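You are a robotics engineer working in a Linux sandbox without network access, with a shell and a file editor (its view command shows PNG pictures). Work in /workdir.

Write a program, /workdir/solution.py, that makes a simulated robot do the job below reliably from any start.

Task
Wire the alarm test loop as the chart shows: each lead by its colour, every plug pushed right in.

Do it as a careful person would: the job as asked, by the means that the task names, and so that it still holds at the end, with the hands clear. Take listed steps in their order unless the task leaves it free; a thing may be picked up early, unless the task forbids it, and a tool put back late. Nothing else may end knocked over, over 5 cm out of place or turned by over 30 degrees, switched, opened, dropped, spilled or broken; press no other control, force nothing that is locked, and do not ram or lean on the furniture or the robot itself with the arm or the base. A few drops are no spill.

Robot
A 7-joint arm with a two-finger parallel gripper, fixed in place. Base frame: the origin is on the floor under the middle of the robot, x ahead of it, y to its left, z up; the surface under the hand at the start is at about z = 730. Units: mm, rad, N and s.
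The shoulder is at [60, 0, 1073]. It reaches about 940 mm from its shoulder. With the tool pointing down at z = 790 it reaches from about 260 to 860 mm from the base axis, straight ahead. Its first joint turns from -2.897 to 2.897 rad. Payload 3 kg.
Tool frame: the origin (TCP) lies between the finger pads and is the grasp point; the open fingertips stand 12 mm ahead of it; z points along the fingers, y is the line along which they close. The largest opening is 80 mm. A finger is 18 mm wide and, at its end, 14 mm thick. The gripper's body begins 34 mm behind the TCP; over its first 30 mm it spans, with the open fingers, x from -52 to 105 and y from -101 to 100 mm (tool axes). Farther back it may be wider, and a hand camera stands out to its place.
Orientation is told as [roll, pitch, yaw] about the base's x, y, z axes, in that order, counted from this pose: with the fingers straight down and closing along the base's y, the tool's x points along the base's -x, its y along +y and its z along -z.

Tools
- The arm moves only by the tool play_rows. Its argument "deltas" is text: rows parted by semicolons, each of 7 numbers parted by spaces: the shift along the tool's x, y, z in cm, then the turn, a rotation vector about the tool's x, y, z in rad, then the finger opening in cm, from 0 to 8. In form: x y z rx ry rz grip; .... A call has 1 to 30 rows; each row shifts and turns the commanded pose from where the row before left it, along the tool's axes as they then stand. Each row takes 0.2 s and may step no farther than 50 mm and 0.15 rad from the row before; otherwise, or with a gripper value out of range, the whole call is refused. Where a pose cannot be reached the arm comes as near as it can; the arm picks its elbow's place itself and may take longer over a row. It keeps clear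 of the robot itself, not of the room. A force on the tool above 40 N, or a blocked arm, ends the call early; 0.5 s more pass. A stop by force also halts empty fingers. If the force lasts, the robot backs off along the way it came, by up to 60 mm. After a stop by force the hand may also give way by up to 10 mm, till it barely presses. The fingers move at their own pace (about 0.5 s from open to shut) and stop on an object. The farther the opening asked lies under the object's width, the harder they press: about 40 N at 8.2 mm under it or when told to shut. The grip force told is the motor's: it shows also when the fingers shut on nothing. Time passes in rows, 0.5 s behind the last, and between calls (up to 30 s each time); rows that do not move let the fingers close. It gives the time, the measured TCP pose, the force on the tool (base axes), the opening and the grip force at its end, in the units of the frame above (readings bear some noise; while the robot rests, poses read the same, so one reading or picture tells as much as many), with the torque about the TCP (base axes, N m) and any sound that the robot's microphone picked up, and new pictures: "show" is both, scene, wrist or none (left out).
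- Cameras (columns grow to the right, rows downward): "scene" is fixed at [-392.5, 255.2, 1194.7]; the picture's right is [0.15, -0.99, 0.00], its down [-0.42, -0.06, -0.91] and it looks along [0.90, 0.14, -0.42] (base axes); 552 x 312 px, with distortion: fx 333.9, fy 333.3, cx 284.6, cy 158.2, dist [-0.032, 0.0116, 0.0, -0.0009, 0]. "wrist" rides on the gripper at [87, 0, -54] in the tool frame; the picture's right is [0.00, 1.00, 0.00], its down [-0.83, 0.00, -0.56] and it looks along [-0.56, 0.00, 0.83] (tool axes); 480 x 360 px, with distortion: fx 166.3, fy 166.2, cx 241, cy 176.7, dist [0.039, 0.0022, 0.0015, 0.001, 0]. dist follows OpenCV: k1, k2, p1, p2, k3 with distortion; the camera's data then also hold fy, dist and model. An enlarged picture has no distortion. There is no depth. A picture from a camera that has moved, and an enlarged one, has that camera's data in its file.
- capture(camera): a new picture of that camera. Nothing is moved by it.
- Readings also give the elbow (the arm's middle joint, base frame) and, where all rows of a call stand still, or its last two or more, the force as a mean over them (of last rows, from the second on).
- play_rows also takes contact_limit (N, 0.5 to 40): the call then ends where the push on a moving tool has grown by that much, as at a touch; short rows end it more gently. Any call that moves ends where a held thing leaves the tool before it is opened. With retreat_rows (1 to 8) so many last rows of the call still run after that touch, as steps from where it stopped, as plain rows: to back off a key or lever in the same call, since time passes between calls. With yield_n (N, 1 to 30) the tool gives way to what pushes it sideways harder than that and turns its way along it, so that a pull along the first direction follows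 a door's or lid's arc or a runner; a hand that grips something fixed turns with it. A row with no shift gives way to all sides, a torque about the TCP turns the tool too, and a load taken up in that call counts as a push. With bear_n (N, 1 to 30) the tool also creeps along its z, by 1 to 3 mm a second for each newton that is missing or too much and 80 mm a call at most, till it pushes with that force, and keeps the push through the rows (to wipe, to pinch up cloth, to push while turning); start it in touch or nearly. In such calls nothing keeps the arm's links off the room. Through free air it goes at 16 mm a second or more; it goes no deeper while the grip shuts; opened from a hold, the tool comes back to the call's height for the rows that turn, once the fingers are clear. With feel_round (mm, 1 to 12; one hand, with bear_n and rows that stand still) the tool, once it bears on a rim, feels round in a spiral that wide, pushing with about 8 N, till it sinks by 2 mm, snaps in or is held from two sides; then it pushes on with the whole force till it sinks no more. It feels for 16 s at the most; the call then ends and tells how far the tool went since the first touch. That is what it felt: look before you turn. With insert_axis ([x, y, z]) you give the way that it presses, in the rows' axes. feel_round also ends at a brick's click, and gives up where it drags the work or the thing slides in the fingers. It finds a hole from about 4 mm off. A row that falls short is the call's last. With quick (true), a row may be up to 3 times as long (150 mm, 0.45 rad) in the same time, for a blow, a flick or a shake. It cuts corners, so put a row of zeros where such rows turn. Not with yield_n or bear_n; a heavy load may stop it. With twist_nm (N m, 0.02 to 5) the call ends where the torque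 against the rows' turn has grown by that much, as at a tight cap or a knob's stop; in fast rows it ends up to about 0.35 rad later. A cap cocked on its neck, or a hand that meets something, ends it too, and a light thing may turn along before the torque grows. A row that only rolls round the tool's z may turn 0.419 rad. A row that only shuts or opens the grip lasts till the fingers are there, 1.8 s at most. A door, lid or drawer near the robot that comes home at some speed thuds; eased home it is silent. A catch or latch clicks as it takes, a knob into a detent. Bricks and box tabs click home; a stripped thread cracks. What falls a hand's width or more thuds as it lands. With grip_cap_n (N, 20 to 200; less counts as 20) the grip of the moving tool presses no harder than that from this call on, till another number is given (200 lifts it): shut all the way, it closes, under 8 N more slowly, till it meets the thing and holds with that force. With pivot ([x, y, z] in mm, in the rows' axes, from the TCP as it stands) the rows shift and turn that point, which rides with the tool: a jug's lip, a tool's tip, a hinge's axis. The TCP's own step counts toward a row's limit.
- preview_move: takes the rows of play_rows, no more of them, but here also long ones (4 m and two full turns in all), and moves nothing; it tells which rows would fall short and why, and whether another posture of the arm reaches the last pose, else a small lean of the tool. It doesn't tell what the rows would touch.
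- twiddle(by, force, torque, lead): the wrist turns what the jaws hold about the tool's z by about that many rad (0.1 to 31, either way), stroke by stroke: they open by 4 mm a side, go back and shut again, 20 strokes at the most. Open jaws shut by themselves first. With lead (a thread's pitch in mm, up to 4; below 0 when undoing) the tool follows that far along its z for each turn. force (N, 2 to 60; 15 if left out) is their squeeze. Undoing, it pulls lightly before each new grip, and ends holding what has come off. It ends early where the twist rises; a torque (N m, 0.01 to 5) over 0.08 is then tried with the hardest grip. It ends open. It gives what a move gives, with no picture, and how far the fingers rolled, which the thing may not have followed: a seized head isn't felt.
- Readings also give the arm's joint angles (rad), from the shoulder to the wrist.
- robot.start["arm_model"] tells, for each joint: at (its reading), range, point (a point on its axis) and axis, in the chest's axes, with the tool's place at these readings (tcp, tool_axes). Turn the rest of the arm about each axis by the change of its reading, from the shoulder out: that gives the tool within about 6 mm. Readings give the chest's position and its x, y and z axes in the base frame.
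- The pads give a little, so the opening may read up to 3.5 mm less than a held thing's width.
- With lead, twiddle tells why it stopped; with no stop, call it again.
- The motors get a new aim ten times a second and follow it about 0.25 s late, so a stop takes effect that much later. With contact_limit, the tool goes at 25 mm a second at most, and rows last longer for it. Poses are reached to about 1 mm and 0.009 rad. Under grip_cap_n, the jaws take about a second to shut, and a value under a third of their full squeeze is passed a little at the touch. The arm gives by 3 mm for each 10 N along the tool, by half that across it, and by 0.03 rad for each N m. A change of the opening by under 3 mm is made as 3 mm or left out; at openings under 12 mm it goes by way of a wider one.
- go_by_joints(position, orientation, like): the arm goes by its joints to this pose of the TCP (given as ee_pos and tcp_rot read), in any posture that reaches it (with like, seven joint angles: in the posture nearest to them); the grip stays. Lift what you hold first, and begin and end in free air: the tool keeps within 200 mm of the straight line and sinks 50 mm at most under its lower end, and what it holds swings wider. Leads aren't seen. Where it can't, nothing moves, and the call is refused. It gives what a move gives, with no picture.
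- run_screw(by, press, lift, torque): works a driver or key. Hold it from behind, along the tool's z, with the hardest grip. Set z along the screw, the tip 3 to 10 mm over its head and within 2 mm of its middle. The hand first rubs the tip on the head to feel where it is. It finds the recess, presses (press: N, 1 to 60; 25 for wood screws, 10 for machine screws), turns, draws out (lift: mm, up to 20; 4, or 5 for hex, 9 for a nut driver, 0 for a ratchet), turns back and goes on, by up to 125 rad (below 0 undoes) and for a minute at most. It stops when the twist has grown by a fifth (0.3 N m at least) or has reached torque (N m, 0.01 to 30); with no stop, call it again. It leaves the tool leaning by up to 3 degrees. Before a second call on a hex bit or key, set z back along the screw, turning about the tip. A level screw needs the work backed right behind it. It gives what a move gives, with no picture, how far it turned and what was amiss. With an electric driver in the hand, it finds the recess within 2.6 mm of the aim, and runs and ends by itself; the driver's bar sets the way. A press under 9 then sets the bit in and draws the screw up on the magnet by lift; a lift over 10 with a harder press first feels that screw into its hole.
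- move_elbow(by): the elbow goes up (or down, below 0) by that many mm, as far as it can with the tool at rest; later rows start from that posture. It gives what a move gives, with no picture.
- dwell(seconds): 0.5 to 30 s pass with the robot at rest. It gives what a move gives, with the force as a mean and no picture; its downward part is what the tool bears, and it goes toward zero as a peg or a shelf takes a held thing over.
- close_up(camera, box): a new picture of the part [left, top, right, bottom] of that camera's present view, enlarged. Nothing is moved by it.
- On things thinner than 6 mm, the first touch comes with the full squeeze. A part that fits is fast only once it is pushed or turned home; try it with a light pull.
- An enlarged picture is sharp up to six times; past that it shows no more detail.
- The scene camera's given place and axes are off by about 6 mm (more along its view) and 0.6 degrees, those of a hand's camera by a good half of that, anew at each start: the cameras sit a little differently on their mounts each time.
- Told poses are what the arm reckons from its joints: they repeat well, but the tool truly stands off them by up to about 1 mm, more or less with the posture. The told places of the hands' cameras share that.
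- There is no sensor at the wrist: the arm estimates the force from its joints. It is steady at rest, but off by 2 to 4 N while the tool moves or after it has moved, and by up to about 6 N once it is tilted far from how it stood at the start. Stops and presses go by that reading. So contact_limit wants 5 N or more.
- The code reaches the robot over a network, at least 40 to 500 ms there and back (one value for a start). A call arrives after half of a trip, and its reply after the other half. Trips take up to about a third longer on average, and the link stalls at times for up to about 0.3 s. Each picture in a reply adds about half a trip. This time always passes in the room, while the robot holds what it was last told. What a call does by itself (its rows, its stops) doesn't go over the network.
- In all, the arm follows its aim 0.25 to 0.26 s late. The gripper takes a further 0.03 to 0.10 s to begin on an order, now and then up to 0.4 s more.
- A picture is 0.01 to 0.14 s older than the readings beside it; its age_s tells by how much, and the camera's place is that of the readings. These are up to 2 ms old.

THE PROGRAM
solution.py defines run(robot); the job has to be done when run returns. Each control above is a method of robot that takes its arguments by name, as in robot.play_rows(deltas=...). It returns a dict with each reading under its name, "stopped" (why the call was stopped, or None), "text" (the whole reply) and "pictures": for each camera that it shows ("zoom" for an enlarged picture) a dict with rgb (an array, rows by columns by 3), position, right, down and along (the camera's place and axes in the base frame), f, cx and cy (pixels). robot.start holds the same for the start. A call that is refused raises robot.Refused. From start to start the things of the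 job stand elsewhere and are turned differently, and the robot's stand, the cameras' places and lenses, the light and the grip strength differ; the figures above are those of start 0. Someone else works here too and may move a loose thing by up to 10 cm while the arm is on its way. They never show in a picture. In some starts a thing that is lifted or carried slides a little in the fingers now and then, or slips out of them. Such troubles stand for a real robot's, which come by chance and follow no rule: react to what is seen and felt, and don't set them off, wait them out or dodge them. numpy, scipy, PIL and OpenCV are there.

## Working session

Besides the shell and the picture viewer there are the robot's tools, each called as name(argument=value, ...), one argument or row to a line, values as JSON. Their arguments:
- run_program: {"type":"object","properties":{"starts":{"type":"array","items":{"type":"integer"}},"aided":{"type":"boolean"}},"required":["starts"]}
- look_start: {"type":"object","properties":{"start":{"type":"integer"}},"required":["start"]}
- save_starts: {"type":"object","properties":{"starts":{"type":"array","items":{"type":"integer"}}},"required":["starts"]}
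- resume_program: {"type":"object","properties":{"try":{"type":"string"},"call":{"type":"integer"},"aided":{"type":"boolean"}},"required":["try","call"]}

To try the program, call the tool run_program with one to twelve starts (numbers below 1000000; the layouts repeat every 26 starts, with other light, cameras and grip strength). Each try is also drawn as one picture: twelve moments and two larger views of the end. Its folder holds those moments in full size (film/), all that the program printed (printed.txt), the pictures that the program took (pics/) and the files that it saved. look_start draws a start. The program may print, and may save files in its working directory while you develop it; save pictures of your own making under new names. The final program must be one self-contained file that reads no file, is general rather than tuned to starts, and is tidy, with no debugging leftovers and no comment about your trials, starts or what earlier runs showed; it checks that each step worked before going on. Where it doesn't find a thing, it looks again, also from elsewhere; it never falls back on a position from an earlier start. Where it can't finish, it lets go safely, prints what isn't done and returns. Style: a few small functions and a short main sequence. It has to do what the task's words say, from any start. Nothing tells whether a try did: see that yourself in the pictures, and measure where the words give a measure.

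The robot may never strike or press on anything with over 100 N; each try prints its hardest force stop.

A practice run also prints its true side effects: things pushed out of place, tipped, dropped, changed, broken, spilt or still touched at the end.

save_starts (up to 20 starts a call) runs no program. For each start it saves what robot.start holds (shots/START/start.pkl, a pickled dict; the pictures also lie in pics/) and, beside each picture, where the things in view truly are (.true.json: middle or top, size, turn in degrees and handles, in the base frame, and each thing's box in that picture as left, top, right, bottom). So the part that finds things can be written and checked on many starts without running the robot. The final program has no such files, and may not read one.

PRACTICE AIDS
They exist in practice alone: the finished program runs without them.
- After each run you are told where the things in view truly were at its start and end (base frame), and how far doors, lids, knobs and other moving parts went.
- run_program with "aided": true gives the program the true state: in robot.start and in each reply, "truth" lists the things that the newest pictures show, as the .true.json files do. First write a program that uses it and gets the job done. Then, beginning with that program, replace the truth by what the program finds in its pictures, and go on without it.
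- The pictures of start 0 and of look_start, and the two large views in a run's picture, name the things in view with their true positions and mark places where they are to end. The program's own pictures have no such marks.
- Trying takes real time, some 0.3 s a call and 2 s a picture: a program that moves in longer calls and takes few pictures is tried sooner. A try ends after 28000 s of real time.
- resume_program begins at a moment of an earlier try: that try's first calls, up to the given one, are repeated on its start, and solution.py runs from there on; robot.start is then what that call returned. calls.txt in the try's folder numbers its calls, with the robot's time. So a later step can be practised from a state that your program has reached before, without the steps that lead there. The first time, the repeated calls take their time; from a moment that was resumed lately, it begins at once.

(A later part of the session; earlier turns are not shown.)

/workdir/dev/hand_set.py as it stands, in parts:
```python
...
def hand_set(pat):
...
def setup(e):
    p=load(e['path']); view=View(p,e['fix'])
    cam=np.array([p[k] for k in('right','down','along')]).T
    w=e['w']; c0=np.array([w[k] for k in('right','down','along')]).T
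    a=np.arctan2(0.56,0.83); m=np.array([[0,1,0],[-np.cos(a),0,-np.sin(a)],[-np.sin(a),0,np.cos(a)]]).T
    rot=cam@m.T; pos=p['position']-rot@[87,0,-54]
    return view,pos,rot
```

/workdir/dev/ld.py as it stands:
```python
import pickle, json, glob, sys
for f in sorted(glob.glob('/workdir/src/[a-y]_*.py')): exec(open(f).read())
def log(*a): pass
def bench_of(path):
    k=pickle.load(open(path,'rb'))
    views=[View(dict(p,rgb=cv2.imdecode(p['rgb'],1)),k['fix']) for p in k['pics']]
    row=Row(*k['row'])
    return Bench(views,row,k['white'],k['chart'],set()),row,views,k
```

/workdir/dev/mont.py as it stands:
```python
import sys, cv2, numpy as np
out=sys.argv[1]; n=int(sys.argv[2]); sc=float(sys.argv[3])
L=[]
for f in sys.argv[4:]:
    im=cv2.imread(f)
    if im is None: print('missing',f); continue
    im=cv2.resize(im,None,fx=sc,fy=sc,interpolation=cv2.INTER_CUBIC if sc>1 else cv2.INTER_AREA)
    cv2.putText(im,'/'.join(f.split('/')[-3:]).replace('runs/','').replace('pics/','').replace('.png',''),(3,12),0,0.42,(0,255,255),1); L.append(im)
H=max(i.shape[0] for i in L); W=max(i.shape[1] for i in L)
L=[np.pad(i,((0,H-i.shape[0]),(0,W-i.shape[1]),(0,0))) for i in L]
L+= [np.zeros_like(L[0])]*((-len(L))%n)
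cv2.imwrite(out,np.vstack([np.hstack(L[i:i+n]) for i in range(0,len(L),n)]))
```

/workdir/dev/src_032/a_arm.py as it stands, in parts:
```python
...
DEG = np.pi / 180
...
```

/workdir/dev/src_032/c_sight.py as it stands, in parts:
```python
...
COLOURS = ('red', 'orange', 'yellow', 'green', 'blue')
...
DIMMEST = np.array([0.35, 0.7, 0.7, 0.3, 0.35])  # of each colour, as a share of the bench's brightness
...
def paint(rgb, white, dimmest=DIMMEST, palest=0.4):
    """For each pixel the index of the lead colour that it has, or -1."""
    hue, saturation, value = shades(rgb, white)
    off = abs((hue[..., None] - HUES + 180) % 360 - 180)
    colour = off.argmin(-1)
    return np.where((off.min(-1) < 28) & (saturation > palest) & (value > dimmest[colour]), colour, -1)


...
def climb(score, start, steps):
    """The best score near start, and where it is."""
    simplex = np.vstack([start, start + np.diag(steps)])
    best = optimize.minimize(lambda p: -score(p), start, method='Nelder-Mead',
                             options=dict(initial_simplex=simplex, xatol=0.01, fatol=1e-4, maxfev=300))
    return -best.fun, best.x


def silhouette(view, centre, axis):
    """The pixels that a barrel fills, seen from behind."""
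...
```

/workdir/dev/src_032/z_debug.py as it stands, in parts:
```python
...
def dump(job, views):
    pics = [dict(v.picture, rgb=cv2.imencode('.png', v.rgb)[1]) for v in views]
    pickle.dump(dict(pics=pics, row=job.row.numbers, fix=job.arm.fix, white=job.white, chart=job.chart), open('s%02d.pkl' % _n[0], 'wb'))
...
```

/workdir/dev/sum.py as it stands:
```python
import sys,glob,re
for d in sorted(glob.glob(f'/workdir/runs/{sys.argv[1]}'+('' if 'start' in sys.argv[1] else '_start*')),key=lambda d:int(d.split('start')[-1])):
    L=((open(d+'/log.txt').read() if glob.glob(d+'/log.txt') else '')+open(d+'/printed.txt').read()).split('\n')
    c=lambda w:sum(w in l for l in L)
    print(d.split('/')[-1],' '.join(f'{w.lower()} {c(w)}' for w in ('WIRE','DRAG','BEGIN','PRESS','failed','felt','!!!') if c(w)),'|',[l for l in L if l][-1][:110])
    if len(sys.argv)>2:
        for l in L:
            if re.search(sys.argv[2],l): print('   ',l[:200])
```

run_program(
  starts=[1003,125,121,13,3,12,135,127],
)

```text
start 1003: the program ran to its end; ended at 1209 s after 610 calls; force stops 0; side effects: none; picture: runs/034_start1003/film.png
truly, at the start (base frame, mm): red lead middle [519.0, 493.0, 733.0]; red plug middle [283.0, 500.0, 737.0], turned 88.0 degrees; red plug middle [755.0, 486.0, 737.0], turned 88.0 degrees; yellow lead middle [450.0, 291.0, 733.0]; yellow plug middle [214.0, 298.0, 737.0], turned 89.0 degrees; yellow plug middle [686.0, 286.0, 737.0], turned 89.0 degrees; green lead middle [524.0, 342.0, 733.0]; green plug middle [288.0, 352.0, 737.0], turned 88.0 degrees; green plug middle [759.0, 333.0, 737.0], turned 88.0 degrees; blue lead middle [389.0, 434.0, 733.0]; blue plug middle [156.0, 429.0, 737.0], turned 82.0 degrees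; blue plug middle [620.0, 472.0, 737.0], turned 92.0 degrees; orange lead middle [522.0, 389.0, 734.0]; orange plug middle [312.0, 474.0, 737.0], turned 59.0 degrees; orange plug middle [741.0, 418.0, 737.0], turned 113.0 degrees
truly, at the end (base frame, mm): red lead middle [326.0, 424.0, 742.0]; red plug middle [165.0, 516.0, 761.0], turned -177.0 degrees; red plug middle [489.0, 516.0, 761.0], turned 0.0 degrees; yellow lead middle [290.0, 396.0, 742.0]; yellow plug middle [298.0, 516.0, 761.0], turned 0.0 degrees; yellow plug middle [223.0, 516.0, 761.0], turned 180.0 degrees; green lead middle [464.0, 395.0, 744.0]; green plug middle [356.0, 516.0, 761.0], turned -1.0 degrees; green plug middle [564.0, 516.0, 761.0], turned -179.0 degrees; blue lead middle [641.0, 393.0, 741.0]; blue plug middle [697.0, 516.0, 761.0], turned 0.0 degrees; blue plug middle [622.0, 516.0, 761.0], turned -180.0 degrees; orange lead middle [595.0, 423.0, 742.0]; orange plug middle [431.0, 516.0, 761.0], turned 0.0 degrees; orange plug middle [755.0, 516.0, 761.0], turned -180.0 degrees

start 125: the program ran to its end; ended at 1098 s after 577 calls; force stops 0; side effects: none; picture: runs/034_start125/film.png
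truly, at the start (base frame, mm): red lead middle [409.0, 400.0, 733.0]; red plug middle [173.0, 395.0, 737.0], turned 91.0 degrees; red plug middle [642.0, 427.0, 737.0], turned 106.0 degrees; yellow lead middle [425.0, 284.0, 733.0]; yellow plug middle [189.0, 283.0, 737.0], turned 91.0 degrees; yellow plug middle [661.0, 287.0, 737.0], turned 91.0 degrees; green lead middle [507.0, 428.0, 733.0]; green plug middle [278.0, 485.0, 737.0], turned 76.0 degrees; green plug middle [737.0, 374.0, 737.0], turned 77.0 degrees; blue lead middle [398.0, 329.0, 733.0]; blue plug middle [162.0, 335.0, 737.0], turned 89.0 degrees; blue plug middle [634.0, 325.0, 737.0], turned 89.0 degrees; orange lead middle [396.0, 498.0, 733.0]; orange plug middle [160.0, 496.0, 737.0], turned 91.0 degrees; orange plug middle [632.0, 502.0, 737.0], turned 91.0 degrees; yellow dust cap middle [35.0, 370.0, 744.0], turned 0.0 degrees
truly, at the end (base frame, mm): red lead middle [325.0, 425.0, 741.0]; red plug middle [165.0, 516.0, 761.0], turned 0.0 degrees; red plug middle [489.0, 516.0, 761.0], turned -180.0 degrees; yellow lead middle [286.0, 396.0, 743.0]; yellow plug middle [223.0, 516.0, 761.0], turned 0.0 degrees; yellow plug middle [298.0, 516.0, 761.0], turned -180.0 degrees; green lead middle [443.0, 400.0, 746.0]; green plug middle [356.0, 516.0, 761.0], turned 180.0 degrees; green plug middle [564.0, 516.0, 761.0], turned -3.0 degrees; blue lead middle [631.0, 396.0, 741.0]; blue plug middle [697.0, 516.0, 761.0], turned 0.0 degrees; blue plug middle [622.0, 516.0, 761.0], turned 180.0 degrees; orange lead middle [597.0, 425.0, 749.0]; orange plug middle [755.0, 516.0, 761.0], turned -1.0 degrees; orange plug middle [431.0, 516.0, 761.0], turned -180.0 degrees

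start 121: the program ran to its end; ended at 1099 s after 578 calls; force stops 0; side effects: none; picture: runs/034_start121/film.png
truly, at the start (base frame, mm): red lead middle [280.0, 467.0, 733.0]; red plug middle [47.0, 480.0, 737.0], turned 92.0 degrees; red plug middle [511.0, 469.0, 737.0], turned 103.0 degrees; yellow lead middle [307.0, 286.0, 733.0]; yellow plug middle [71.0, 286.0, 737.0], turned 90.0 degrees; yellow plug middle [543.0, 288.0, 737.0], turned 90.0 degrees; green lead middle [357.0, 390.0, 733.0]; green plug middle [121.0, 387.0, 737.0], turned 91.0 degrees; green plug middle [593.0, 394.0, 737.0], turned 91.0 degrees; blue lead middle [399.0, 351.0, 733.0]; blue plug middle [163.0, 347.0, 737.0], turned 91.0 degrees; blue plug middle [635.0, 357.0, 737.0], turned 91.0 degrees; orange lead middle [356.0, 472.0, 734.0]; orange plug middle [125.0, 432.0, 737.0], turned 91.0 degrees; orange plug middle [587.0, 506.0, 737.0], turned 88.0 degrees
truly, at the end (base frame, mm): red lead middle [227.0, 425.0, 741.0]; red plug middle [389.0, 516.0, 761.0], turned 0.0 degrees; red plug middle [65.0, 516.0, 761.0], turned -180.0 degrees; yellow lead middle [154.0, 386.0, 757.0]; yellow plug middle [123.0, 516.0, 761.0], turned 0.0 degrees; yellow plug middle [198.0, 516.0, 761.0], turned -180.0 degrees; green lead middle [358.0, 397.0, 744.0]; green plug middle [464.0, 516.0, 761.0], turned -180.0 degrees; green plug middle [256.0, 516.0, 761.0], turned 0.0 degrees; blue lead middle [571.0, 389.0, 743.0]; blue plug middle [522.0, 516.0, 761.0], turned 0.0 degrees; blue plug middle [597.0, 516.0, 761.0], turned -180.0 degrees; orange lead middle [491.0, 430.0, 743.0]; orange plug middle [331.0, 516.0, 761.0], turned -180.0 degrees;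 orange plug middle [655.0, 516.0, 761.0], turned 0.0 degrees

start 13: the program ran to its end; ended at 1136 s after 554 calls; force stops 0; side effects: none; picture: runs/034_start13/film.png
truly, at the start (base frame, mm): red lead middle [380.0, 436.0, 733.0]; red plug middle [145.0, 455.0, 737.0], turned 85.0 degrees; red plug middle [615.0, 416.0, 737.0], turned 85.0 degrees; yellow lead middle [553.0, 298.0, 733.0]; yellow plug middle [318.0, 281.0, 737.0], turned 99.0 degrees; yellow plug middle [789.0, 302.0, 737.0], turned 91.0 degrees; green lead middle [503.0, 490.0, 733.0]; green plug middle [267.0, 491.0, 737.0], turned 90.0 degrees; green plug middle [739.0, 491.0, 737.0], turned 90.0 degrees; blue lead middle [468.0, 311.0, 733.0]; blue plug middle [233.0, 296.0, 737.0], turned 97.0 degrees; blue plug middle [704.0, 327.0, 737.0], turned 94.0 degrees; orange lead middle [510.0, 410.0, 733.0]; orange plug middle [276.0, 436.0, 737.0], turned 84.0 degrees; orange plug middle [745.0, 386.0, 737.0], turned 84.0 degrees; alarm cover middle [-15.0, 540.0, 752.0], turned 0.0 degrees
truly, at the end (base frame, mm): red lead middle [326.0, 425.0, 743.0]; red plug middle [489.0, 516.0, 761.0], turned 0.0 degrees; red plug middle [165.0, 516.0, 761.0], turned 180.0 degrees; yellow lead middle [266.0, 389.0, 742.0]; yellow plug middle [298.0, 516.0, 761.0], turned 0.0 degrees; yellow plug middle [223.0, 516.0, 761.0], turned 180.0 degrees; green lead middle [465.0, 396.0, 741.0]; green plug middle [564.0, 516.0, 761.0], turned 0.0 degrees; green plug middle [356.0, 516.0, 761.0], turned 180.0 degrees; blue lead middle [626.0, 454.0, 739.0]; blue plug middle [622.0, 516.0, 761.0], turned 0.0 degrees; blue plug middle [697.0, 516.0, 761.0], turned 180.0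 degrees; orange lead middle [597.0, 424.0, 744.0]; orange plug middle [431.0, 516.0, 761.0], turned 0.0 degrees; orange plug middle [755.0, 516.0, 761.0], turned -180.0 degrees

start 3: the program ran to its end; ended at 1059 s after 528 calls; force stops 0; side effects: none; picture: runs/034_start3/film.png
truly, at the start (base frame, mm): red lead middle [359.0, 435.0, 733.0]; red plug middle [125.0, 469.0, 737.0], turned 82.0 degrees; red plug middle [592.0, 399.0, 737.0], turned 81.0 degrees; yellow lead middle [391.0, 340.0, 733.0]; yellow plug middle [160.0, 382.0, 737.0], turned 85.0 degrees; yellow plug middle [621.0, 296.0, 737.0], turned 82.0 degrees; green lead middle [518.0, 350.0, 733.0]; green plug middle [283.0, 378.0, 737.0], turned 83.0 degrees; green plug middle [752.0, 324.0, 737.0], turned 85.0 degrees; blue lead middle [406.0, 368.0, 735.0]; blue plug middle [179.0, 339.0, 737.0], turned 85.0 degrees; blue plug middle [597.0, 490.0, 737.0], turned 137.0 degrees; orange lead middle [444.0, 469.0, 733.0]; orange plug middle [210.0, 505.0, 737.0], turned 82.0 degrees; orange plug middle [677.0, 436.0, 737.0], turned 82.0 degrees
truly, at the end (base frame, mm): red lead middle [326.0, 426.0, 741.0]; red plug middle [489.0, 516.0, 761.0], turned 0.0 degrees; red plug middle [165.0, 516.0, 761.0], turned -180.0 degrees; yellow lead middle [272.0, 390.0, 742.0]; yellow plug middle [298.0, 516.0, 761.0], turned 0.0 degrees; yellow plug middle [223.0, 516.0, 761.0], turned -180.0 degrees; green lead middle [462.0, 397.0, 742.0]; green plug middle [356.0, 516.0, 761.0], turned 0.0 degrees; green plug middle [564.0, 516.0, 761.0], turned 180.0 degrees; blue lead middle [631.0, 441.0, 741.0]; blue plug middle [697.0, 516.0, 761.0], turned 1.0 degrees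; blue plug middle [622.0, 516.0, 761.0], turned 180.0 degrees; orange lead middle [596.0, 422.0, 744.0]; orange plug middle [431.0, 516.0, 761.0], turned -180.0 degrees; orange plug middle [755.0, 516.0, 761.0], turned 0.0 degrees

start 12: the program ran to its end; ended at 4017 s after 1366 calls; force stops 0; side effects: none; picture: runs/034_start12/film.png
truly, at the start (base frame, mm): red lead middle [354.0, 399.0, 734.0]; red plug middle [119.0, 379.0, 737.0], turned 94.0 degrees; red plug middle [590.0, 410.0, 737.0], turned 93.0 degrees; yellow lead middle [518.0, 348.0, 735.0]; yellow plug middle [318.0, 464.0, 737.0], turned 61.0 degrees; yellow plug middle [731.0, 335.0, 737.0], turned 116.0 degrees; green lead middle [546.0, 489.0, 733.0]; green plug middle [311.0, 485.0, 737.0], turned 88.0 degrees; green plug middle [782.0, 500.0, 737.0], turned 92.0 degrees; blue lead middle [360.0, 305.0, 733.0]; blue plug middle [125.0, 288.0, 737.0], turned 94.0 degrees; blue plug middle [593.0, 339.0, 737.0], turned 103.0 degrees; orange lead middle [459.0, 421.0, 733.0]; orange plug middle [228.0, 374.0, 737.0], turned 99.0 degrees; orange plug middle [690.0, 472.0, 737.0], turned 102.0 degrees
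truly, at the end (base frame, mm): red lead middle [329.0, 421.0, 752.0]; red plug middle [165.0, 516.0, 761.0], turned 180.0 degrees; red plug middle [489.0, 516.0, 761.0], turned 0.0 degrees; yellow lead middle [273.0, 387.0, 746.0]; yellow plug middle [298.0, 516.0, 761.0], turned 0.0 degrees; yellow plug middle [223.0, 516.0, 761.0], turned 180.0 degrees; green lead middle [458.0, 397.0, 744.0]; green plug middle [564.0, 516.0, 761.0], turned 0.0 degrees; green plug middle [356.0, 516.0, 761.0], turned 180.0 degrees; blue lead middle [618.0, 400.0, 742.0]; blue plug middle [697.0, 516.0, 761.0], turned 0.0 degrees; blue plug middle [622.0, 516.0, 761.0], turned 180.0 degrees; orange lead middle [591.0, 428.0, 752.0]; orange plug middle [755.0, 516.0, 761.0], turned -1.0 degrees; orange plug middle [431.0, 516.0, 761.0], turned 0.0 degrees

start 135: the program ran to its end; ended at 939 s after 509 calls; force stops 0; side effects: none; picture: runs/034_start135/film.png
truly, at the start (base frame, mm): red lead middle [315.0, 516.0, 733.0]; red plug middle [79.0, 516.0, 737.0], turned 89.0 degrees; red plug middle [551.0, 513.0, 737.0], turned 90.0 degrees; yellow lead middle [499.0, 344.0, 733.0]; yellow plug middle [263.0, 351.0, 737.0], turned 89.0 degrees; yellow plug middle [735.0, 340.0, 737.0], turned 89.0 degrees; green lead middle [465.0, 396.0, 733.0]; green plug middle [229.0, 397.0, 737.0], turned 90.0 degrees; green plug middle [701.0, 397.0, 737.0], turned 90.0 degrees; blue lead middle [355.0, 433.0, 733.0]; blue plug middle [119.0, 434.0, 737.0], turned 90.0 degrees; blue plug middle [591.0, 434.0, 737.0], turned 90.0 degrees; orange lead middle [432.0, 540.0, 733.0]; orange plug middle [198.0, 559.0, 737.0], turned 80.0 degrees; orange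 plug middle [668.0, 548.0, 737.0], turned 93.0 degrees; yellow dust cap middle [-15.0, 420.0, 744.0], turned 0.0 degrees
truly, at the end (base frame, mm): red lead middle [277.0, 476.0, 743.0]; red plug middle [439.0, 566.0, 761.0], turned 0.0 degrees; red plug middle [115.0, 566.0, 761.0], turned -180.0 degrees; yellow lead middle [212.0, 438.0, 743.0]; yellow plug middle [248.0, 566.0, 761.0], turned 0.0 degrees; yellow plug middle [173.0, 566.0, 761.0], turned 180.0 degrees; green lead middle [410.0, 446.0, 743.0]; green plug middle [306.0, 566.0, 761.0], turned 0.0 degrees; green plug middle [514.0, 566.0, 761.0], turned -180.0 degrees; blue lead middle [582.0, 501.0, 740.0]; blue plug middle [647.0, 566.0, 761.0], turned 0.0 degrees; blue plug middle [572.0, 566.0, 761.0], turned -180.0 degrees; orange lead middle [542.0, 476.0, 745.0]; orange plug middle [381.0, 566.0, 761.0], turned 180.0 degrees; orange plug middle [705.0, 566.0, 761.0], turned 0.0 degrees

start 127: the program ran to its end; ended at 1112 s after 606 calls; force stops 0; side effects: none; picture: runs/034_start127/film.png
truly, at the start (base frame, mm): red lead middle [303.0, 510.0, 733.0]; red plug middle [67.0, 508.0, 737.0], turned 91.0 degrees; red plug middle [532.0, 469.0, 737.0], turned 69.0 degrees; yellow lead middle [464.0, 338.0, 733.0]; yellow plug middle [228.0, 333.0, 737.0], turned 91.0 degrees; yellow plug middle [700.0, 344.0, 737.0], turned 91.0 degrees; green lead middle [413.0, 423.0, 733.0]; green plug middle [177.0, 429.0, 737.0], turned 89.0 degrees; green plug middle [649.0, 418.0, 737.0], turned 89.0 degrees; blue lead middle [336.0, 367.0, 733.0]; blue plug middle [100.0, 366.0, 737.0], turned 90.0 degrees; blue plug middle [572.0, 369.0, 737.0], turned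 90.0 degrees; orange lead middle [429.0, 531.0, 733.0]; orange plug middle [193.0, 540.0, 737.0], turned 88.0 degrees; orange plug middle [665.0, 523.0, 737.0], turned 88.0 degrees
truly, at the end (base frame, mm): red lead middle [276.0, 476.0, 741.0]; red plug middle [439.0, 566.0, 761.0], turned 0.0 degrees; red plug middle [115.0, 566.0, 761.0], turned -180.0 degrees; yellow lead middle [247.0, 444.0, 746.0]; yellow plug middle [248.0, 566.0, 761.0], turned 0.0 degrees; yellow plug middle [173.0, 566.0, 761.0], turned 180.0 degrees; green lead middle [416.0, 446.0, 742.0]; green plug middle [514.0, 566.0, 761.0], turned 0.0 degrees; green plug middle [306.0, 566.0, 761.0], turned 180.0 degrees; blue lead middle [601.0, 440.0, 742.0]; blue plug middle [647.0, 566.0, 761.0], turned 0.0 degrees; blue plug middle [572.0, 566.0, 761.0], turned -180.0 degrees; orange lead middle [543.0, 472.0, 741.0]; orange plug middle [381.0, 566.0, 761.0], turned 0.0 degrees; orange plug middle [705.0, 566.0, 761.0], turned 180.0 degrees
```

```bash
cd /workdir; sed -i "s/'BEGIN'/'SHIFT','ANEW'/" dev/sum.py; python3 dev/sum.py 034 | cut -c1-170; grep -E '#|failed|hooked|no snap|way (None|False)|thud|!!!' runs/034_start12/log.txt | cut -c1-125 | head -130
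```

```text
034_start3 wire 10 drag 3 !!! 1 | 1059 gaps [0.2 -0.5 -0.5 -0.5 -1.1 -0.8 -0.3 -1.2 -1.5 -1.1]
034_start12 wire 22 drag 14 shift 13 failed 12 felt 1 !!! 9 | 4017 gaps [-0.3 -1.1 -1.2 -0.7 -1.6 -0.8 -0.9 -2.0 -2.3 -2.0]
034_start13 wire 10 drag 3 shift 1 felt 1 !!! 3 | 1136 gaps [-0.8 -1.4 -1.3 -0.6 -0.9 -0.5 -0.6 -1.7 -1.6 -1.2]
034_start121 wire 10 drag 4 shift 1 felt 1 !!! 2 | 1099 gaps [0.2 -0.3 -0.4 0.2 -0.9 -0.5 0.3 -1.2 -1.8 -0.9]
034_start125 wire 10 drag 3 shift 1 press 1 !!! 5 | 1098 gaps [-0.4 -1.0 -1.1 -0.1 -1.0 -0.5 -0.0 -0.8 -1.2 -0.7]
034_start127 wire 10 drag 7 felt 1 !!! 6 | 1112 gaps [-0.6 -1.5 -1.4 -0.1 -1.4 -0.9 -0.6 -2.0 -2.1 -1.4]
034_start135 wire 10 drag 2 | 939 gaps [-0.3 -0.7 -0.8 -0.4 -1.2 -0.6 -0.4 -1.6 -1.8 -1.0]
034_start1003 wire 10 drag 5 shift 2 felt 1 !!! 4 | 1209 gaps [-0.5 -1.1 -1.1 -0.8 -1.4 -0.9 -0.4 -1.4 -1.7 -1.1]
35 #0 SHIFT orange [-221.2 -144.6] -170.51 c1.5 z17 [-170.5 0.0 0.0] 26
118 #1 DRAG [-99.6 -38.6 14.6] [90.0 6.0] [32.5 -78.5 0.0]
156 #2 WIRE green [-110.0 -115.5] -157.65 c4.1 z18 [-157.7 10.0 0.0] 21 6 green [-266.1 -176.0] -159.55
218 way None
218 failed None
281 #3 WIRE blue [-325.8 -231.0] -175.54 c2.3 z16 [-175.5 20.0 0.0] 26 8 blue [-137.4 -164.0] -161.40
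350 !!! {'stopped': "stopped in row 13: the force on the tool changed by as much as was asked; the commanded pose now lies on
356 !!! {'stopped': 'stopped in row 2: it sank and bears again, or is held from two sides; '} [698.3 490.4 769.2] [-2.5 -6.5 
378 #4 WIRE blue [-129.0 -158.0] -179.95 c2.8 z18 [-180.0 10.0 0.0] 26 7
444 #5 WIRE yellow [243.4 -228.2] -17.46 c1.4 z15 [-17.5 10.0 0.0] 26 1 yellow [133.1 -176.0] -20.45
538 #6 WIRE yellow [127.0 -188.0] -0.00 c4.5 z18 [-0.0 10.0 0.0] 18 2
603 #7 WIRE red [-336.3 -163.8] -167.13 c1.4 z15 [-167.1 10.0 0.0] 26 0 red [75.1 -176.0] -20.45
694 #8 WIRE red [73.4 -167.0] -20.85 c4.3 z18 [-20.9 10.0 0.0] 18 5
751 #9 WIRE green [218.3 -186.6] -7.59 c1.4 z15 [-7.6 10.0 0.0] 26 6 green [-266.1 -176.0] -159.55
840 #10 WIRE green [-261.5 -137.6] -175.50 c5.5 z15 [-151.5 10.0 0.0] 40 3
870 way False
870 failed None
904 #11 WIRE green [-265.4 -133.2] -162.05 c1.4 z15 [-162.1 10.0 0.0] 26 3
970 #12 DRAG [182.2 -135.3 14.6] [75.0 6.0] [-40.0 0.0 0.0]
1005 #13 DRAG [-182.0 -99.2 14.6] [105.0 6.0] [15.3 -37.0 0.0]
1040 #14 SHIFT orange [-205.1 -156.2] -142.66 c1.3 z17 [-142.7 0.0 0.0] 26
1064 !!! {'stopped': "stopped in row 7: the force on the tool changed by as much as was asked; the commanded pose now lies on
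1095 #15 SHIFT orange [104.4 -191.9] -24.95 c1.9 z17 [155.0 0.0 0.0] 26
1173 #16 WIRE orange [-253.5 -183.8] 159.15 c4.7 z16 [159.1 25.0 -14.0] 26 9 orange [-83.2 -152.0] -163.23
1235 way False
1235 failed None
1286 !!! {'stopped': "stopped in row 15: the force on the tool changed by as much as was asked; the commanded pose now lies o
1309 #17 WIRE orange [162.3 -147.6] -1.06 c4.7 z16 [-1.1 25.0 -14.0] 26 9 orange [-83.2 -152.0] -163.23
1367 way False
1367 failed None
1412 !!! {'stopped': "stopped in row 15: the force on the tool changed by as much as was asked; the commanded pose now lies o
1434 #18 SHIFT orange [166.8 -150.5] 6.89 c1.3 z17 [6.9 0.0 0.0] 26
1512 #19 WIRE orange [166.1 -151.7] 5.96 c5.7 z16 [6.0 25.0 -14.0] 18 9 orange [-83.2 -152.0] -163.23
1571 way False
1571 failed None
1615 !!! {'stopped': "stopped in row 15: the force on the tool changed by as much as was asked; the commanded pose now lies o
1636 #20 SHIFT orange [159.0 -149.0] 0.00 c0.5 z14 [0.0 0.0 0.0] 26
1714 #21 WIRE orange [162.9 -149.9] 7.99 c4.7 z16 [8.0 25.0 -14.0] 26 9 orange [-84.9 -146.0] -164.13
1772 way False
1772 failed None
1823 !!! {'stopped': "stopped in row 15: the force on the tool changed by as much as was asked; the commanded pose now lies o
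1846 #22 DRAG [-204.4 -108.9 14.6] [120.0 6.0] [28.3 -28.3 0.0]
1882 #23 DRAG [-196.9 -139.8 14.6] [75.0 6.0] [-0.0 -40.0 0.0]
1919 #24 DRAG [139.5 -185.6 15.5] [180.0 14.0] [-37.0 -15.3 0.0]
1957 #25 SHIFT orange [127.9 -171.6] 54.65 c1.6 z17 [54.7 0.0 0.0] 26
2035 #26 SHIFT orange [187.9 -159.1] 14.46 c1.7 z17 [194.5 0.0 0.0] 26
2116 #27 WIRE orange [-259.2 -149.3] 147.58 c4.7 z16 [147.6 25.0 -14.0] 26 9 orange [-81.3 -158.0] -162.31
2179 way False
2179 failed None
2244 #28 DRAG [129.4 -193.2 14.6] [90.0 6.0] [-37.0 -15.3 0.0]
2282 #29 WIRE orange [-228.4 -183.6] -173.77 c7.0 z20 [-173.8 25.0 -14.0] 26 9 orange [-84.9 -146.0] -164.13
2344 way False
2344 failed None
2418 #30 DRAG [155.3 -192.1 14.6] [60.0 6.0] [-37.0 15.3 0.0]
2454 #31 WIRE orange [153.0 -155.0] 40.50 c8.0 z20 [40.5 25.0 -14.0] 26 9 orange [-83.2 -152.0] -163.23
2511 way False
2511 failed None
2576 #32 SHIFT orange [182.7 -153.5] 28.05 c2.7 z17 [28.0 0.0 0.0] 18
2655 #33 DRAG [-197.5 -128.3 14.6] [90.0 6.0] [40.0 0.0 0.0]
2691 #34 DRAG [143.6 -150.3 14.6] [75.0 6.0] [-28.3 28.3 0.0]
2727 #35 SHIFT orange [-234.0 -128.3] 152.51 c1.9 z17 [332.5 0.0 0.0] 26
2810 #36 SHIFT orange [-253.1 -148.0] -171.33 c0.5 z14 [-171.3 0.0 0.0] 26
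2892 #37 SHIFT orange [187.3 -152.0] 12.90 c1.9 z17 [12.9 0.0 0.0] 26
2970 #38 DRAG [141.4 -151.2 14.6] [165.0 6.0] [-40.0 0.0 0.0]
3008 #39 DRAG [-196.2 -131.7 14.6] [105.0 6.0] [40.0 0.0 0.0]
3043 #40 SHIFT orange [-211.2 -126.7] 167.23 c2.6 z17 [347.2 0.0 0.0] 21
3126 #41 WIRE orange [230.8 -148.3] -7.16 c4.7 z16 [-7.2 25.0 -14.0] 26 9 orange [-84.9 -146.0] -164.13
3185 way False
3185 failed None
3230 !!! {'stopped': "stopped in row 15: the force on the tool changed by as much as was asked; the commanded pose now lies o
3251 #42 WIRE orange [186.5 -148.9] -4.40 c7.2 z20 [-4.4 25.0 -14.0] 26 9 orange [-84.9 -146.0] -164.13
3311 way False
3311 failed None
3383 #43 SHIFT orange [160.7 -145.4] -7.69 c1.9 z17 [-7.7 0.0 0.0] 26
3461 #44 WIRE orange [187.6 -156.2] -9.15 c7.2 z20 [-9.2 25.0 -14.0] 26 9 orange [-81.3 -158.0] -162.31
3520 way False
3520 failed None
3564 !!! {'stopped': "stopped in row 15: the force on the tool changed by as much as was asked; the commanded pose now lies o
3585 #45 DRAG [-181.6 -151.1 14.6] [90.0 6.0] [28.3 28.3 0.0]
3620 #46 DRAG [127.9 -141.4 14.6] [150.0 6.0] [-40.0 0.0 0.0]
3656 #47 WIRE orange [124.8 -146.9] -9.05 c6.8 z20 [-9.0 25.0 -14.0] 26 9 orange [-84.9 -146.0] -164.13
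3743 #48 WIRE orange [-29.8 -153.3] -168.59 c2.5 z18 [-168.6 10.0 0.0] 26 4
4017 #49 END
```

```bash
cd /workdir && grep -E 'in hand|^[0-9]+ way|^[0-9]+ gap ' runs/034_start12/log.txt | cut -c1-125 | grep -B2 -E 'way (None|False)' | grep -v '^--' | head -50; grep -A6 '#47' runs/034_start12/log.txt | cut -c1-130; cat dev/pic_at.py
```

```text
171 gap 12.80
218 in hand [1.8 1.7 7.9] -6.00 was [-1.6 0.0 13.9] 10.00 0.97
218 way None
856 gap 12.80
870 in hand [0.1 1.7 -1.4] 17.58 was [-2.4 0.0 9.0] 10.00 0.97
870 way False
1188 gap 12.80
1235 in hand [10.0 1.5 7.0] -0.60 was [-1.8 0.0 10.8] 25.00 0.76
1235 way False
1323 gap 12.80
1367 in hand [3.8 1.8 14.5] -39.81 was [-2.0 0.0 10.5] 25.00 0.74
1367 way False
1526 gap 12.40
1571 in hand [24.8 1.9 -4.0] 13.39 was [-1.8 0.0 10.9] 25.00 0.75
1571 way False
1728 gap 12.40
1772 in hand [16.9 2.0 3.5] 11.20 was [-1.5 0.0 11.4] 25.00 0.76
1772 way False
2131 gap 12.40
2179 in hand [13.4 1.3 3.0] 3.75 was [-1.8 0.0 10.9] 25.00 0.74
2179 way False
2297 gap 12.40
2344 in hand [36.8 1.8 -9.7] 18.38 was [-0.0 0.0 14.7] 25.00 0.72
2344 way False
2467 gap 12.40
2511 in hand [14.4 1.8 8.3] 14.09 was [0.1 0.0 14.9] 25.00 0.74
2511 way False
3140 gap 12.80
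3185 in hand [19.5 2.1 1.4] 11.15 was [-1.7 0.0 11.2] 25.00 0.80
3185 way False
3267 gap 12.40
3311 in hand [20.5 2.6 8.4] -32.54 was [0.0 0.0 14.8] 25.00 0.73
3311 way False
3475 gap 12.80
3520 in hand [10.5 0.9 8.6] 7.12 was [-0.7 0.0 13.1] 25.00 0.77
3520 way False
3656 #47 WIRE orange [124.8 -146.9] -9.05 c6.8 z20 [-9.0 25.0 -14.0] 26 9 orange [-84.9 -146.0] -164.13
3664 again [2.6 -0.3 0.0] 1.00
3668 down [-0.1 0.4 0.2] [-1.4 -1.6 2.4]
3670 gap 12.20
3714 in hand [-0.3 1.4 13.4] 23.11 was [-0.1 0.0 14.4] 25.00 0.95
3714 way (30.0, np.float64(-0.24434609527920614))
3720 entered 15.28 [-3.1 -7.8 -0.9]
import sys,glob,json,re
# usage: run t0 t1 -> picture files taken between
d='runs/'+sys.argv[1]; t0,t1=map(float,sys.argv[2:4])
calls=[l.split() for l in open(d+'/calls.txt')]
pics=sorted(p for p in glob.glob(d+'/pics/*.png'))
shots=[c for c in calls if c[3] in('capture','close_up')]
pics=[p for p in pics if not p.split('/')[-1].startswith('000')]
assert len(shots)==len(pics),(len(shots),len(pics))
print(' '.join(p for c,p in zip(shots,pics) if t0<=float(c[1])<=t1))
```

```bash
cd /workdir && F=""; for t in 218 870 1235 1367 1571 1772 2179 2511 3714; do F="$F $(python3 dev/pic_at.py 034_start12 $((t-2)) $((t+1)))"; done; python3 dev/mont.py dev/m.png 3 0.9 $F
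```

```text
(no output)
```

View /workdir/dev/m.png

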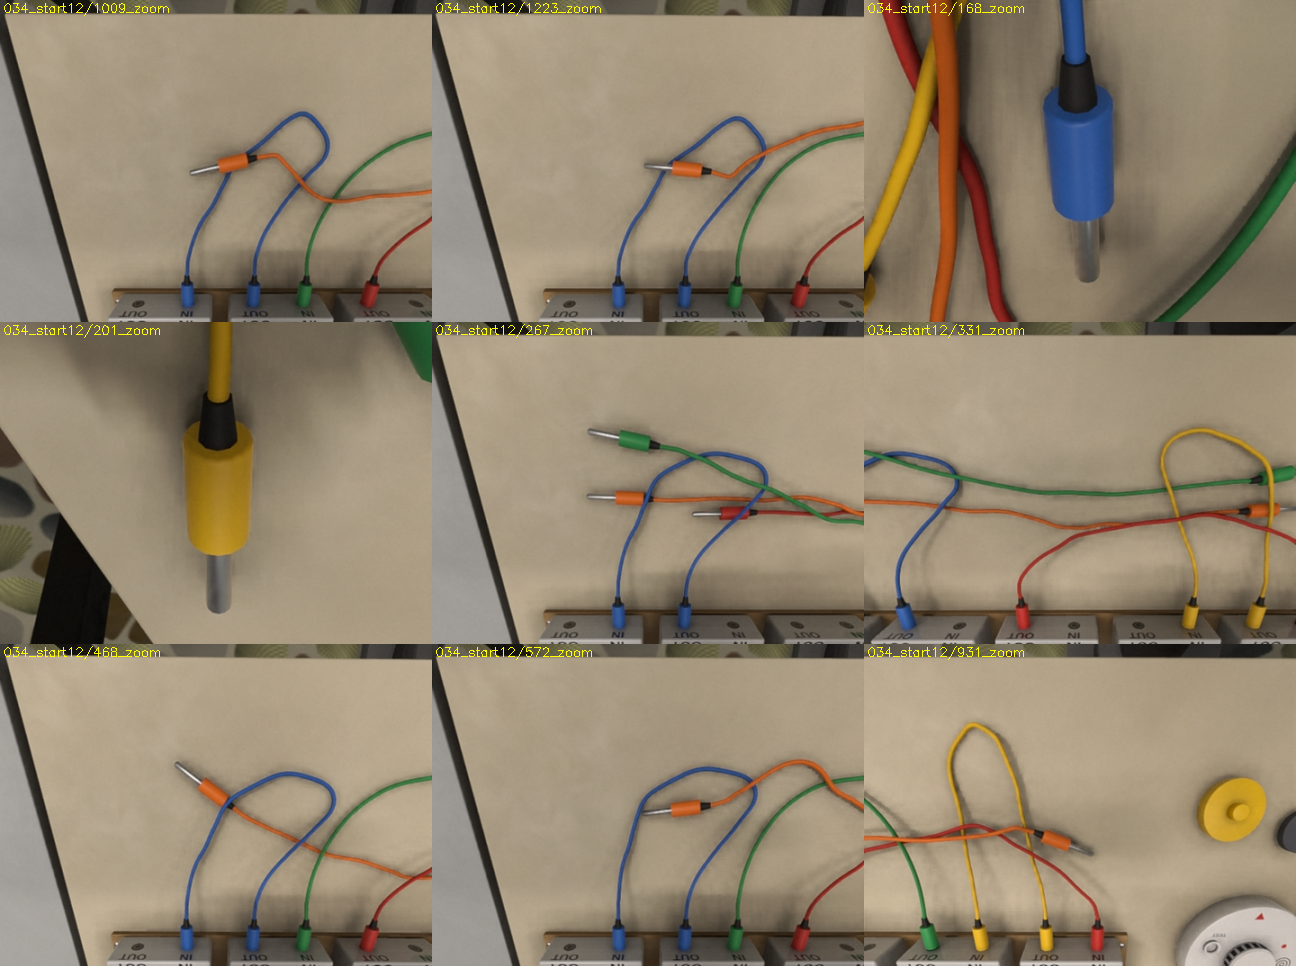

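```bash
cd /workdir && sed -i "s|pics=sorted(p for p in glob.glob(d+'/pics/\*.png'))|pics=sorted(glob.glob(d+'/pics/*.png'),key=lambda p:int(p.split('/')[-1].split('_')[0]))|" dev/pic_at.py; F=""; for t in 218 870 1235 1367 1571 1772 2179 2511 3714; do F="$F $(python3 dev/pic_at.py 034_start12 $((t-2)) $((t+1)))"; done; python3 dev/mont.py dev/m.png 3 0.9 $F
```

```text
(no output)
```

View /workdir/dev/m.png

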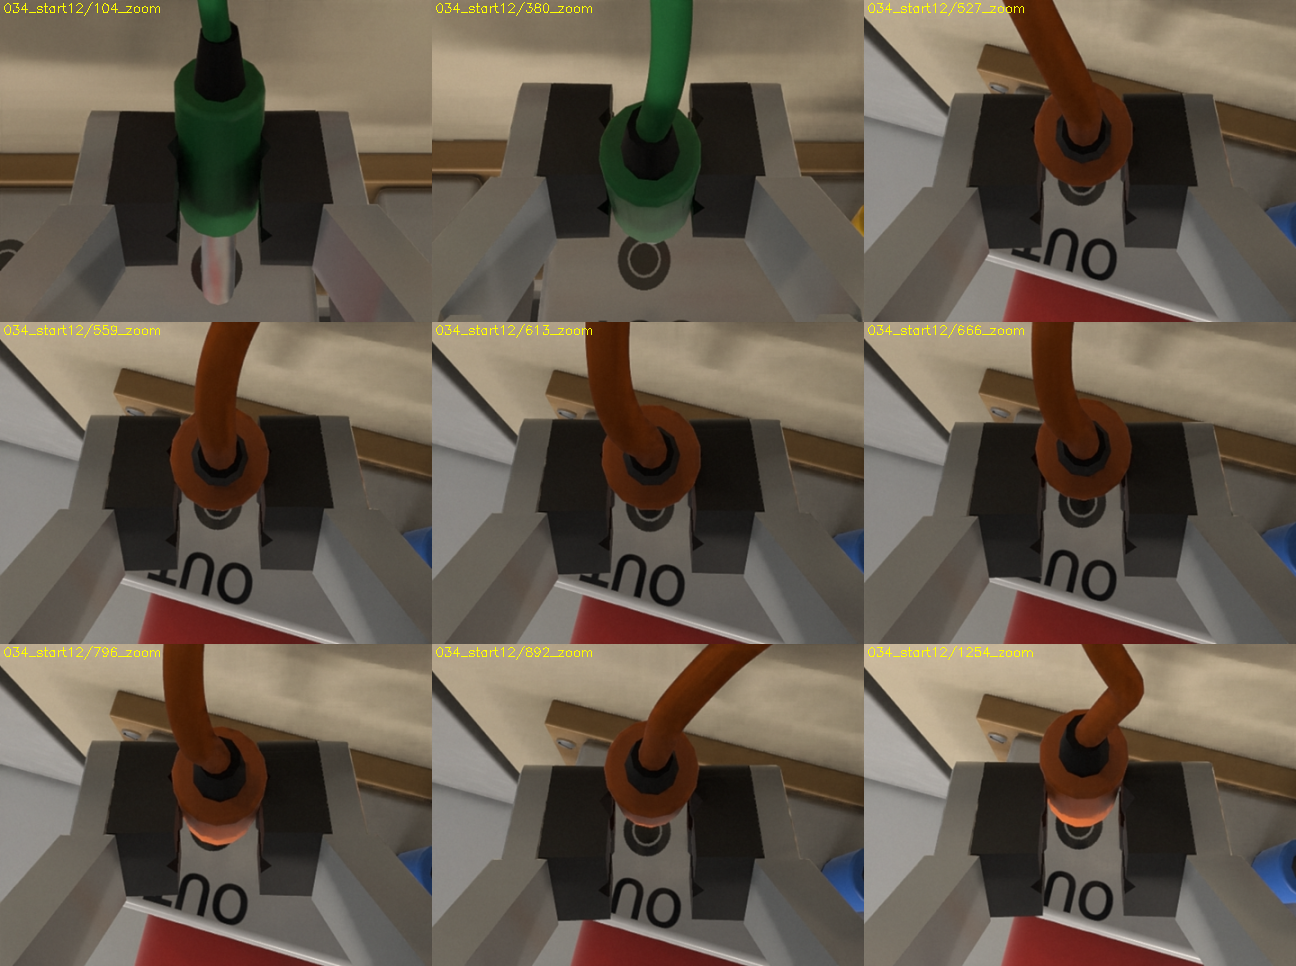

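```bash
cd /workdir && ls dev/*.py | tr '\n' ' '; cat dev/t_hand*.py 2>/dev/null | head -60; cat runs/034_start12/pics/527_zoom.json | head -c 600; echo; sed -n '520,523p' runs/034_start12/calls.txt | cut -c1-200
```

```text
dev/base.py dev/ed.py dev/final_a.py dev/geo.py dev/hand.py dev/hand_set.py dev/lay.py dev/ld.py dev/mont.py dev/pic_at.py dev/sum.py dev/t_bold.py dev/t_creep.py dev/t_droop.py dev/t_hand.py dev/t_hand2.py dev/t_land.py dev/t_roll.py dev/t_row.py dev/t_row2.py dev/t_row3.py dev/t_step.py dev/t_survey.py dev/t_why.py dev/t_x.py dev/x1.py dev/x10.py dev/x11.py dev/x2.py dev/x3.py dev/x4.py dev/x5.py dev/x6.py dev/x7.py dev/x8.py dev/x9.py exec(open('/workdir/dev/hand_set.py').read())
from multiprocessing import Pool
S=hand_set('02[02]_start*')
def fit(e,palest):
    view,pos,rot=setup(e); held=e['held']
    rgb = cv2.GaussianBlur(view.rgb, (0, 0), 1) + 2.0
    grey = np.median((rgb / rgb.mean(-1, keepdims=True)).reshape(-1, 3), axis=0)
    mask = paint(rgb, 150 * grey, DIMMEST * 0.1, palest) == e['colour']
    starts = [held + [x, 0, z, lean] for x, z, lean in product((0, -5, 5), (0, -3, 3), (0, -0.15, 0.15))]
    f,fill=fit_barrel(view, mask, lambda p: (pos + rot @ p[:3], rot @ [-np.cos(p[3]), 0, np.sin(p[3])]), starts, [1.5, 0.5, 1, 0.04])
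    return np.r_[f-held,fill]/[1,1,1,DEG,1]
def job(e): return [fit(e,p) for p in (0.3,0.2,0.12)]
E2=[e for e in S if e['second']]
R=np.array(Pool(4).map(job,E2))
print(len(S),len(E2),'repro',np.median(abs(R[:,0,:4]-np.array([(e['found']-e['held'])/[1,1,1,DEG] for e in E2])),0))
for c in range(5):
    m=np.array([e['colour']==c for e in E2])
    print(COLOURS[c],*['| x%+.1f±%.1f z%+.1f±%.1f l%+.1f±%.1f'%tuple(u for k in (0,2,3) for u in (np.median(R[m,i,k]),1.48*np.median(abs(R[m,i,k]-np.median(R[m,i,k]))))) for i in range(3)])
print('tip z',np.percentile(R[:,0,2]+44*R[:,0,3]*DEG,[5,25,50,75,95]).round(1))
for e,r in zip(E2,R):
    if np.ptp(r[:,3])>3 or abs(r[0,3]+2)>4: print(e['path'][14:],COLOURS[e['colour']],r[:,3].round(0))
exec(open('/workdir/dev/hand_set.py').read())
S=hand_set('02[02]_start*')
want=['020_start12/pics/485','020_start18/pics/382','022_start5/pics/380','022_start2/pics/282','022_start21/pics/391','022_start11/pics/295','022_start0/pics/222','020_start3/pics/299']
ims=[]
for w in want:
    e=[e for e in S if w in e['path']][0]
    view,pos,rot=setup(e); held=e['held']
    rgb = cv2.GaussianBlur(view.rgb, (0, 0), 1) + 2.0
    grey = np.median((rgb / rgb.mean(-1, keepdims=True)).reshape(-1, 3), axis=0)
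    mask = paint(rgb, 150 * grey, DIMMEST * 0.1, 0.2) == e['colour']
    starts = [held + [x, 0, z, lean] for x, z, lean in product((0, -5, 5), (0, -3, 3), (0, -0.15, 0.15))]
    po=lambda p: (pos + rot @ p[:3], rot @ [-np.cos(p[3]), 0, np.sin(p[3])])
    f,fill=fit_barrel(view, mask, po, starts, [1.5, 0.5, 1, 0.04])
    im=np.clip(view.rgb*1.7,0,255).astype(np.uint8); im2=im.copy(); im2[mask]=im2[mask]//2+[128,0,128]
    cs,_=cv2.findContours(silhouette(view,*po(f)),cv2.RETR_LIST,cv2.CHAIN_APPROX_NONE); cv2.drawContours(im2,cs,-1,(255,255,0),1)
    c=int(view.project(po(f)[0])[0])
    o=np.hstack([im[20:300,c-80:c+80],im2[20:300,c-80:c+80]])[...,::-1].copy()
    cv2.putText(o,'%s %.0f/%.0f'%(w[2:].replace('_start','.').replace('/pics',''),f[3]/DEG,held[3]/DEG),(2,274),0,.5,(0,0,255),1); ims.append(o)
cv2.imwrite('dev/m.png',np.vstack([np.hstack(ims[:4]),np.hstack(ims[4:])]))
{"position": [748.7, 327.2, 779.2], "right": [-0.9709, 0.0054, -0.2397], "down": [-0.2033, 0.511, 0.8352], "along": [0.127, 0.8595, -0.495], "f": 669.3, "cx": 248.1, "cy": -114.3, "age_s": 0.052}
520 1441.1 s go_by_joints
521 1442.8 s play_rows
522 1443.1 s close_up
523 1447.0 s play_rows
```

```bash
cd /workdir && cat dev/hand_set.py; nproc
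```

```text
exec(open('/workdir/dev/ld.py').read())
import re
def load(p):
    j=json.load(open(p.replace('.png','.json')))
    j={k:(np.array(v) if isinstance(v,list) else v) for k,v in j.items()}
    j['rgb']=cv2.imread(p)[...,::-1].copy(); return j
def hand_set(pat):
    out=[]
    for d in sorted(glob.glob('/workdir/runs/'+pat)):
        calls=[l.split() for l in open(d+'/calls.txt')]
        shots=[c for c in calls if c[3] in('capture','close_up')]
        pics=[p for p in sorted(glob.glob(d+'/pics/*.png')) if not p.split('/')[-1].startswith('000')]
        k=pickle.load(open(d+'/s00.pkl','rb')); w=load(d+'/pics/000_wrist.png')
        cur=None
        for l in open(d+'/log.txt'):
            if ' #' in l[:8]: cur=re.sub(r'[][]','',l).split(); n=0
            if 'in hand' in l:
                v=[float(x) for x in re.findall(r'-?\d+\.?\d*',l)]; n+=1
                c=[p for c,p in zip(shots,pics) if -1<float(c[1])-v[0]<2]
                if cur[2]=='WIRE' and len(c)==1 and n==1:
                    out.append(dict(path=c[0],fix=k['fix'],colour=COLOURS.index(cur[3]),second=len(cur)==14,found=np.r_[v[1:4],v[4]*DEG],held=np.r_[v[5:8],v[8]*DEG],w=w))
    return out
def setup(e):
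    p=load(e['path']); view=View(p,e['fix'])
    cam=np.array([p[k] for k in('right','down','along')]).T
    w=e['w']; c0=np.array([w[k] for k in('right','down','along')]).T
    a=np.arctan2(0.56,0.83); m=np.array([[0,1,0],[-np.cos(a),0,-np.sin(a)],[-np.sin(a),0,np.cos(a)]]).T
    rot=cam@m.T; pos=p['position']-rot@[87,0,-54]
    return view,pos,rot
2
```

```bash
cd /workdir && sed -i "s|pics=\[p for p in sorted(glob.glob(d+'/pics/\*.png')) if|pics=[p for p in sorted(glob.glob(d+'/pics/*.png'),key=lambda p:int(p.split('/')[-1].split('_')[0])) if|" dev/hand_set.py && cat > dev/t_hand3.py <<'EOF'
exec(open('/workdir/dev/hand_set.py').read())
from multiprocessing import Pool
cv2.setNumThreads(1)
S=hand_set('034_start*')+hand_set('031_start13[0-3]')
def fit_barrel(view, mask, pose_of, starts, steps, tries=1, k=1):
    area = float(silhouette(view, *pose_of(starts[0])).sum()) + 1
    gain = np.where(mask,1,-k).astype(np.float32)
    score=lambda numbers: cv2.sumElems(gain * silhouette(view, *pose_of(numbers)))[0] / area
    tops = [climb(score, start, np.array(steps)) for start in sorted(starts, key=score)[-tries:]]
    _, numbers = climb(score, max(tops, key=lambda top: top[0])[1], np.array(steps) * 0.4)
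    shape = silhouette(view, *pose_of(numbers)) > 0
    return numbers, mask[shape].mean() if shape.any() else 0.0
def fit(e,k):
    view,pos,rot=setup(e); held=e['held']
    rgb = cv2.GaussianBlur(view.rgb, (0, 0), 1) + 2.0
    grey = np.median((rgb / rgb.mean(-1, keepdims=True)).reshape(-1, 3), axis=0)
    mask = paint(rgb, 150 * grey, DIMMEST * 0.1, 0.2) == e['colour']
    starts = [held + [x, 0, z, lean] for x, z, lean in product((0, -5, 5), (0, -3, 3), (0, -0.15, 0.15))]
    f,fill=fit_barrel(view, mask, lambda p: (pos + rot @ p[:3], rot @ [-np.cos(p[3]), 0, np.sin(p[3])]), starts, [1.5, 0.5, 1, 0.04],4,k)
    return np.r_[f,fill]/[1,1,1,DEG,1]
def job(e): return [fit(e,p) for p in (1,2,3)]
R=np.array(Pool(2).map(job,S)); pickle.dump((S,R),open('/tmp/h3.pkl','wb'))
print(len(S),'repro',np.median(abs(R[:,0,:4]-np.array([e['found']/[1,1,1,DEG] for e in S])),0).round(2))
for i in (1,2):
    d=R[:,i]-R[:,0]; print(i+1,'median',np.median(d,0).round(2),'mad',(1.48*np.median(abs(d-np.median(d,0)),0)).round(2))
for e,r in zip(S,R):
    if np.ptp(r[:,3])>2.5 or r[:,4].min()<0.88: print(e['path'][14:-9],COLOURS[e['colour']],(e['held']/[1,1,1,DEG]).round(0)[[0,2,3]],*[q[[0,2,3]].round(0).tolist()+[round(q[4],2)] for q in r])
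EOF
time python3 dev/t_hand3.py 2>&1 | sed 's/np.float64//g'
```

```text
132 repro [0.65 0.57 0.78 0.28]
2 median [-0.63  0.    0.42  0.09  0.01] mad [0.64 0.05 0.45 0.59 0.  ]
3 median [-0.97  0.    0.62  0.08  0.01] mad [0.95 0.05 0.74 0.7  0.  ]
034_start12/pics/527 orange [-2. 11. 25.] [21.0, -1.0, 7.0, (0.73)] [7.0, 4.0, 38.0, (0.99)] [6.0, 4.0, 37.0, (1.0)]
034_start12/pics/613 orange [-2. 11. 25.] [24.0, -4.0, 12.0, (0.75)] [7.0, 4.0, 36.0, (0.99)] [6.0, 4.0, 33.0, (0.99)]
034_start12/pics/666 orange [-2. 11. 25.] [16.0, 3.0, 11.0, (0.77)] [4.0, 6.0, 31.0, (0.99)] [4.0, 6.0, 31.0, (1.0)]
034_start12/pics/796 orange [-2. 11. 25.] [3.0, 3.0, 25.0, (0.96)] [2.0, 4.0, 25.0, (0.97)] [3.0, 4.0, 29.0, (0.99)]
034_start12/pics/844 orange [-0. 15. 25.] [37.0, -11.0, 19.0, (0.72)] [10.0, 9.0, 8.0, (0.81)] [10.0, 4.0, 34.0, (0.99)]
034_start12/pics/1107 orange [-2. 11. 25.] [20.0, -0.0, 12.0, (0.79)] [7.0, 4.0, 35.0, (0.98)] [6.0, 4.0, 33.0, (0.99)]
034_start12/pics/1137 orange [ 0. 15. 25.] [21.0, 8.0, -33.0, (0.73)] [11.0, 3.0, 33.0, (0.97)] [11.0, 6.0, 40.0, (0.98)]
034_start12/pics/1190 orange [-1. 13. 25.] [11.0, 8.0, 7.0, (0.78)] [7.0, 6.0, 34.0, (0.99)] [6.0, 6.0, 32.0, (0.99)]
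031_start130/pics/305 blue [-2. 14. 10.] [-4.0, 14.0, 8.0, (0.98)] [-5.0, 16.0, 8.0, (1.0)] [-3.0, 14.0, 11.0, (1.0)]
real	0m43.901s
user	1m23.581s
sys	0m1.456s
```

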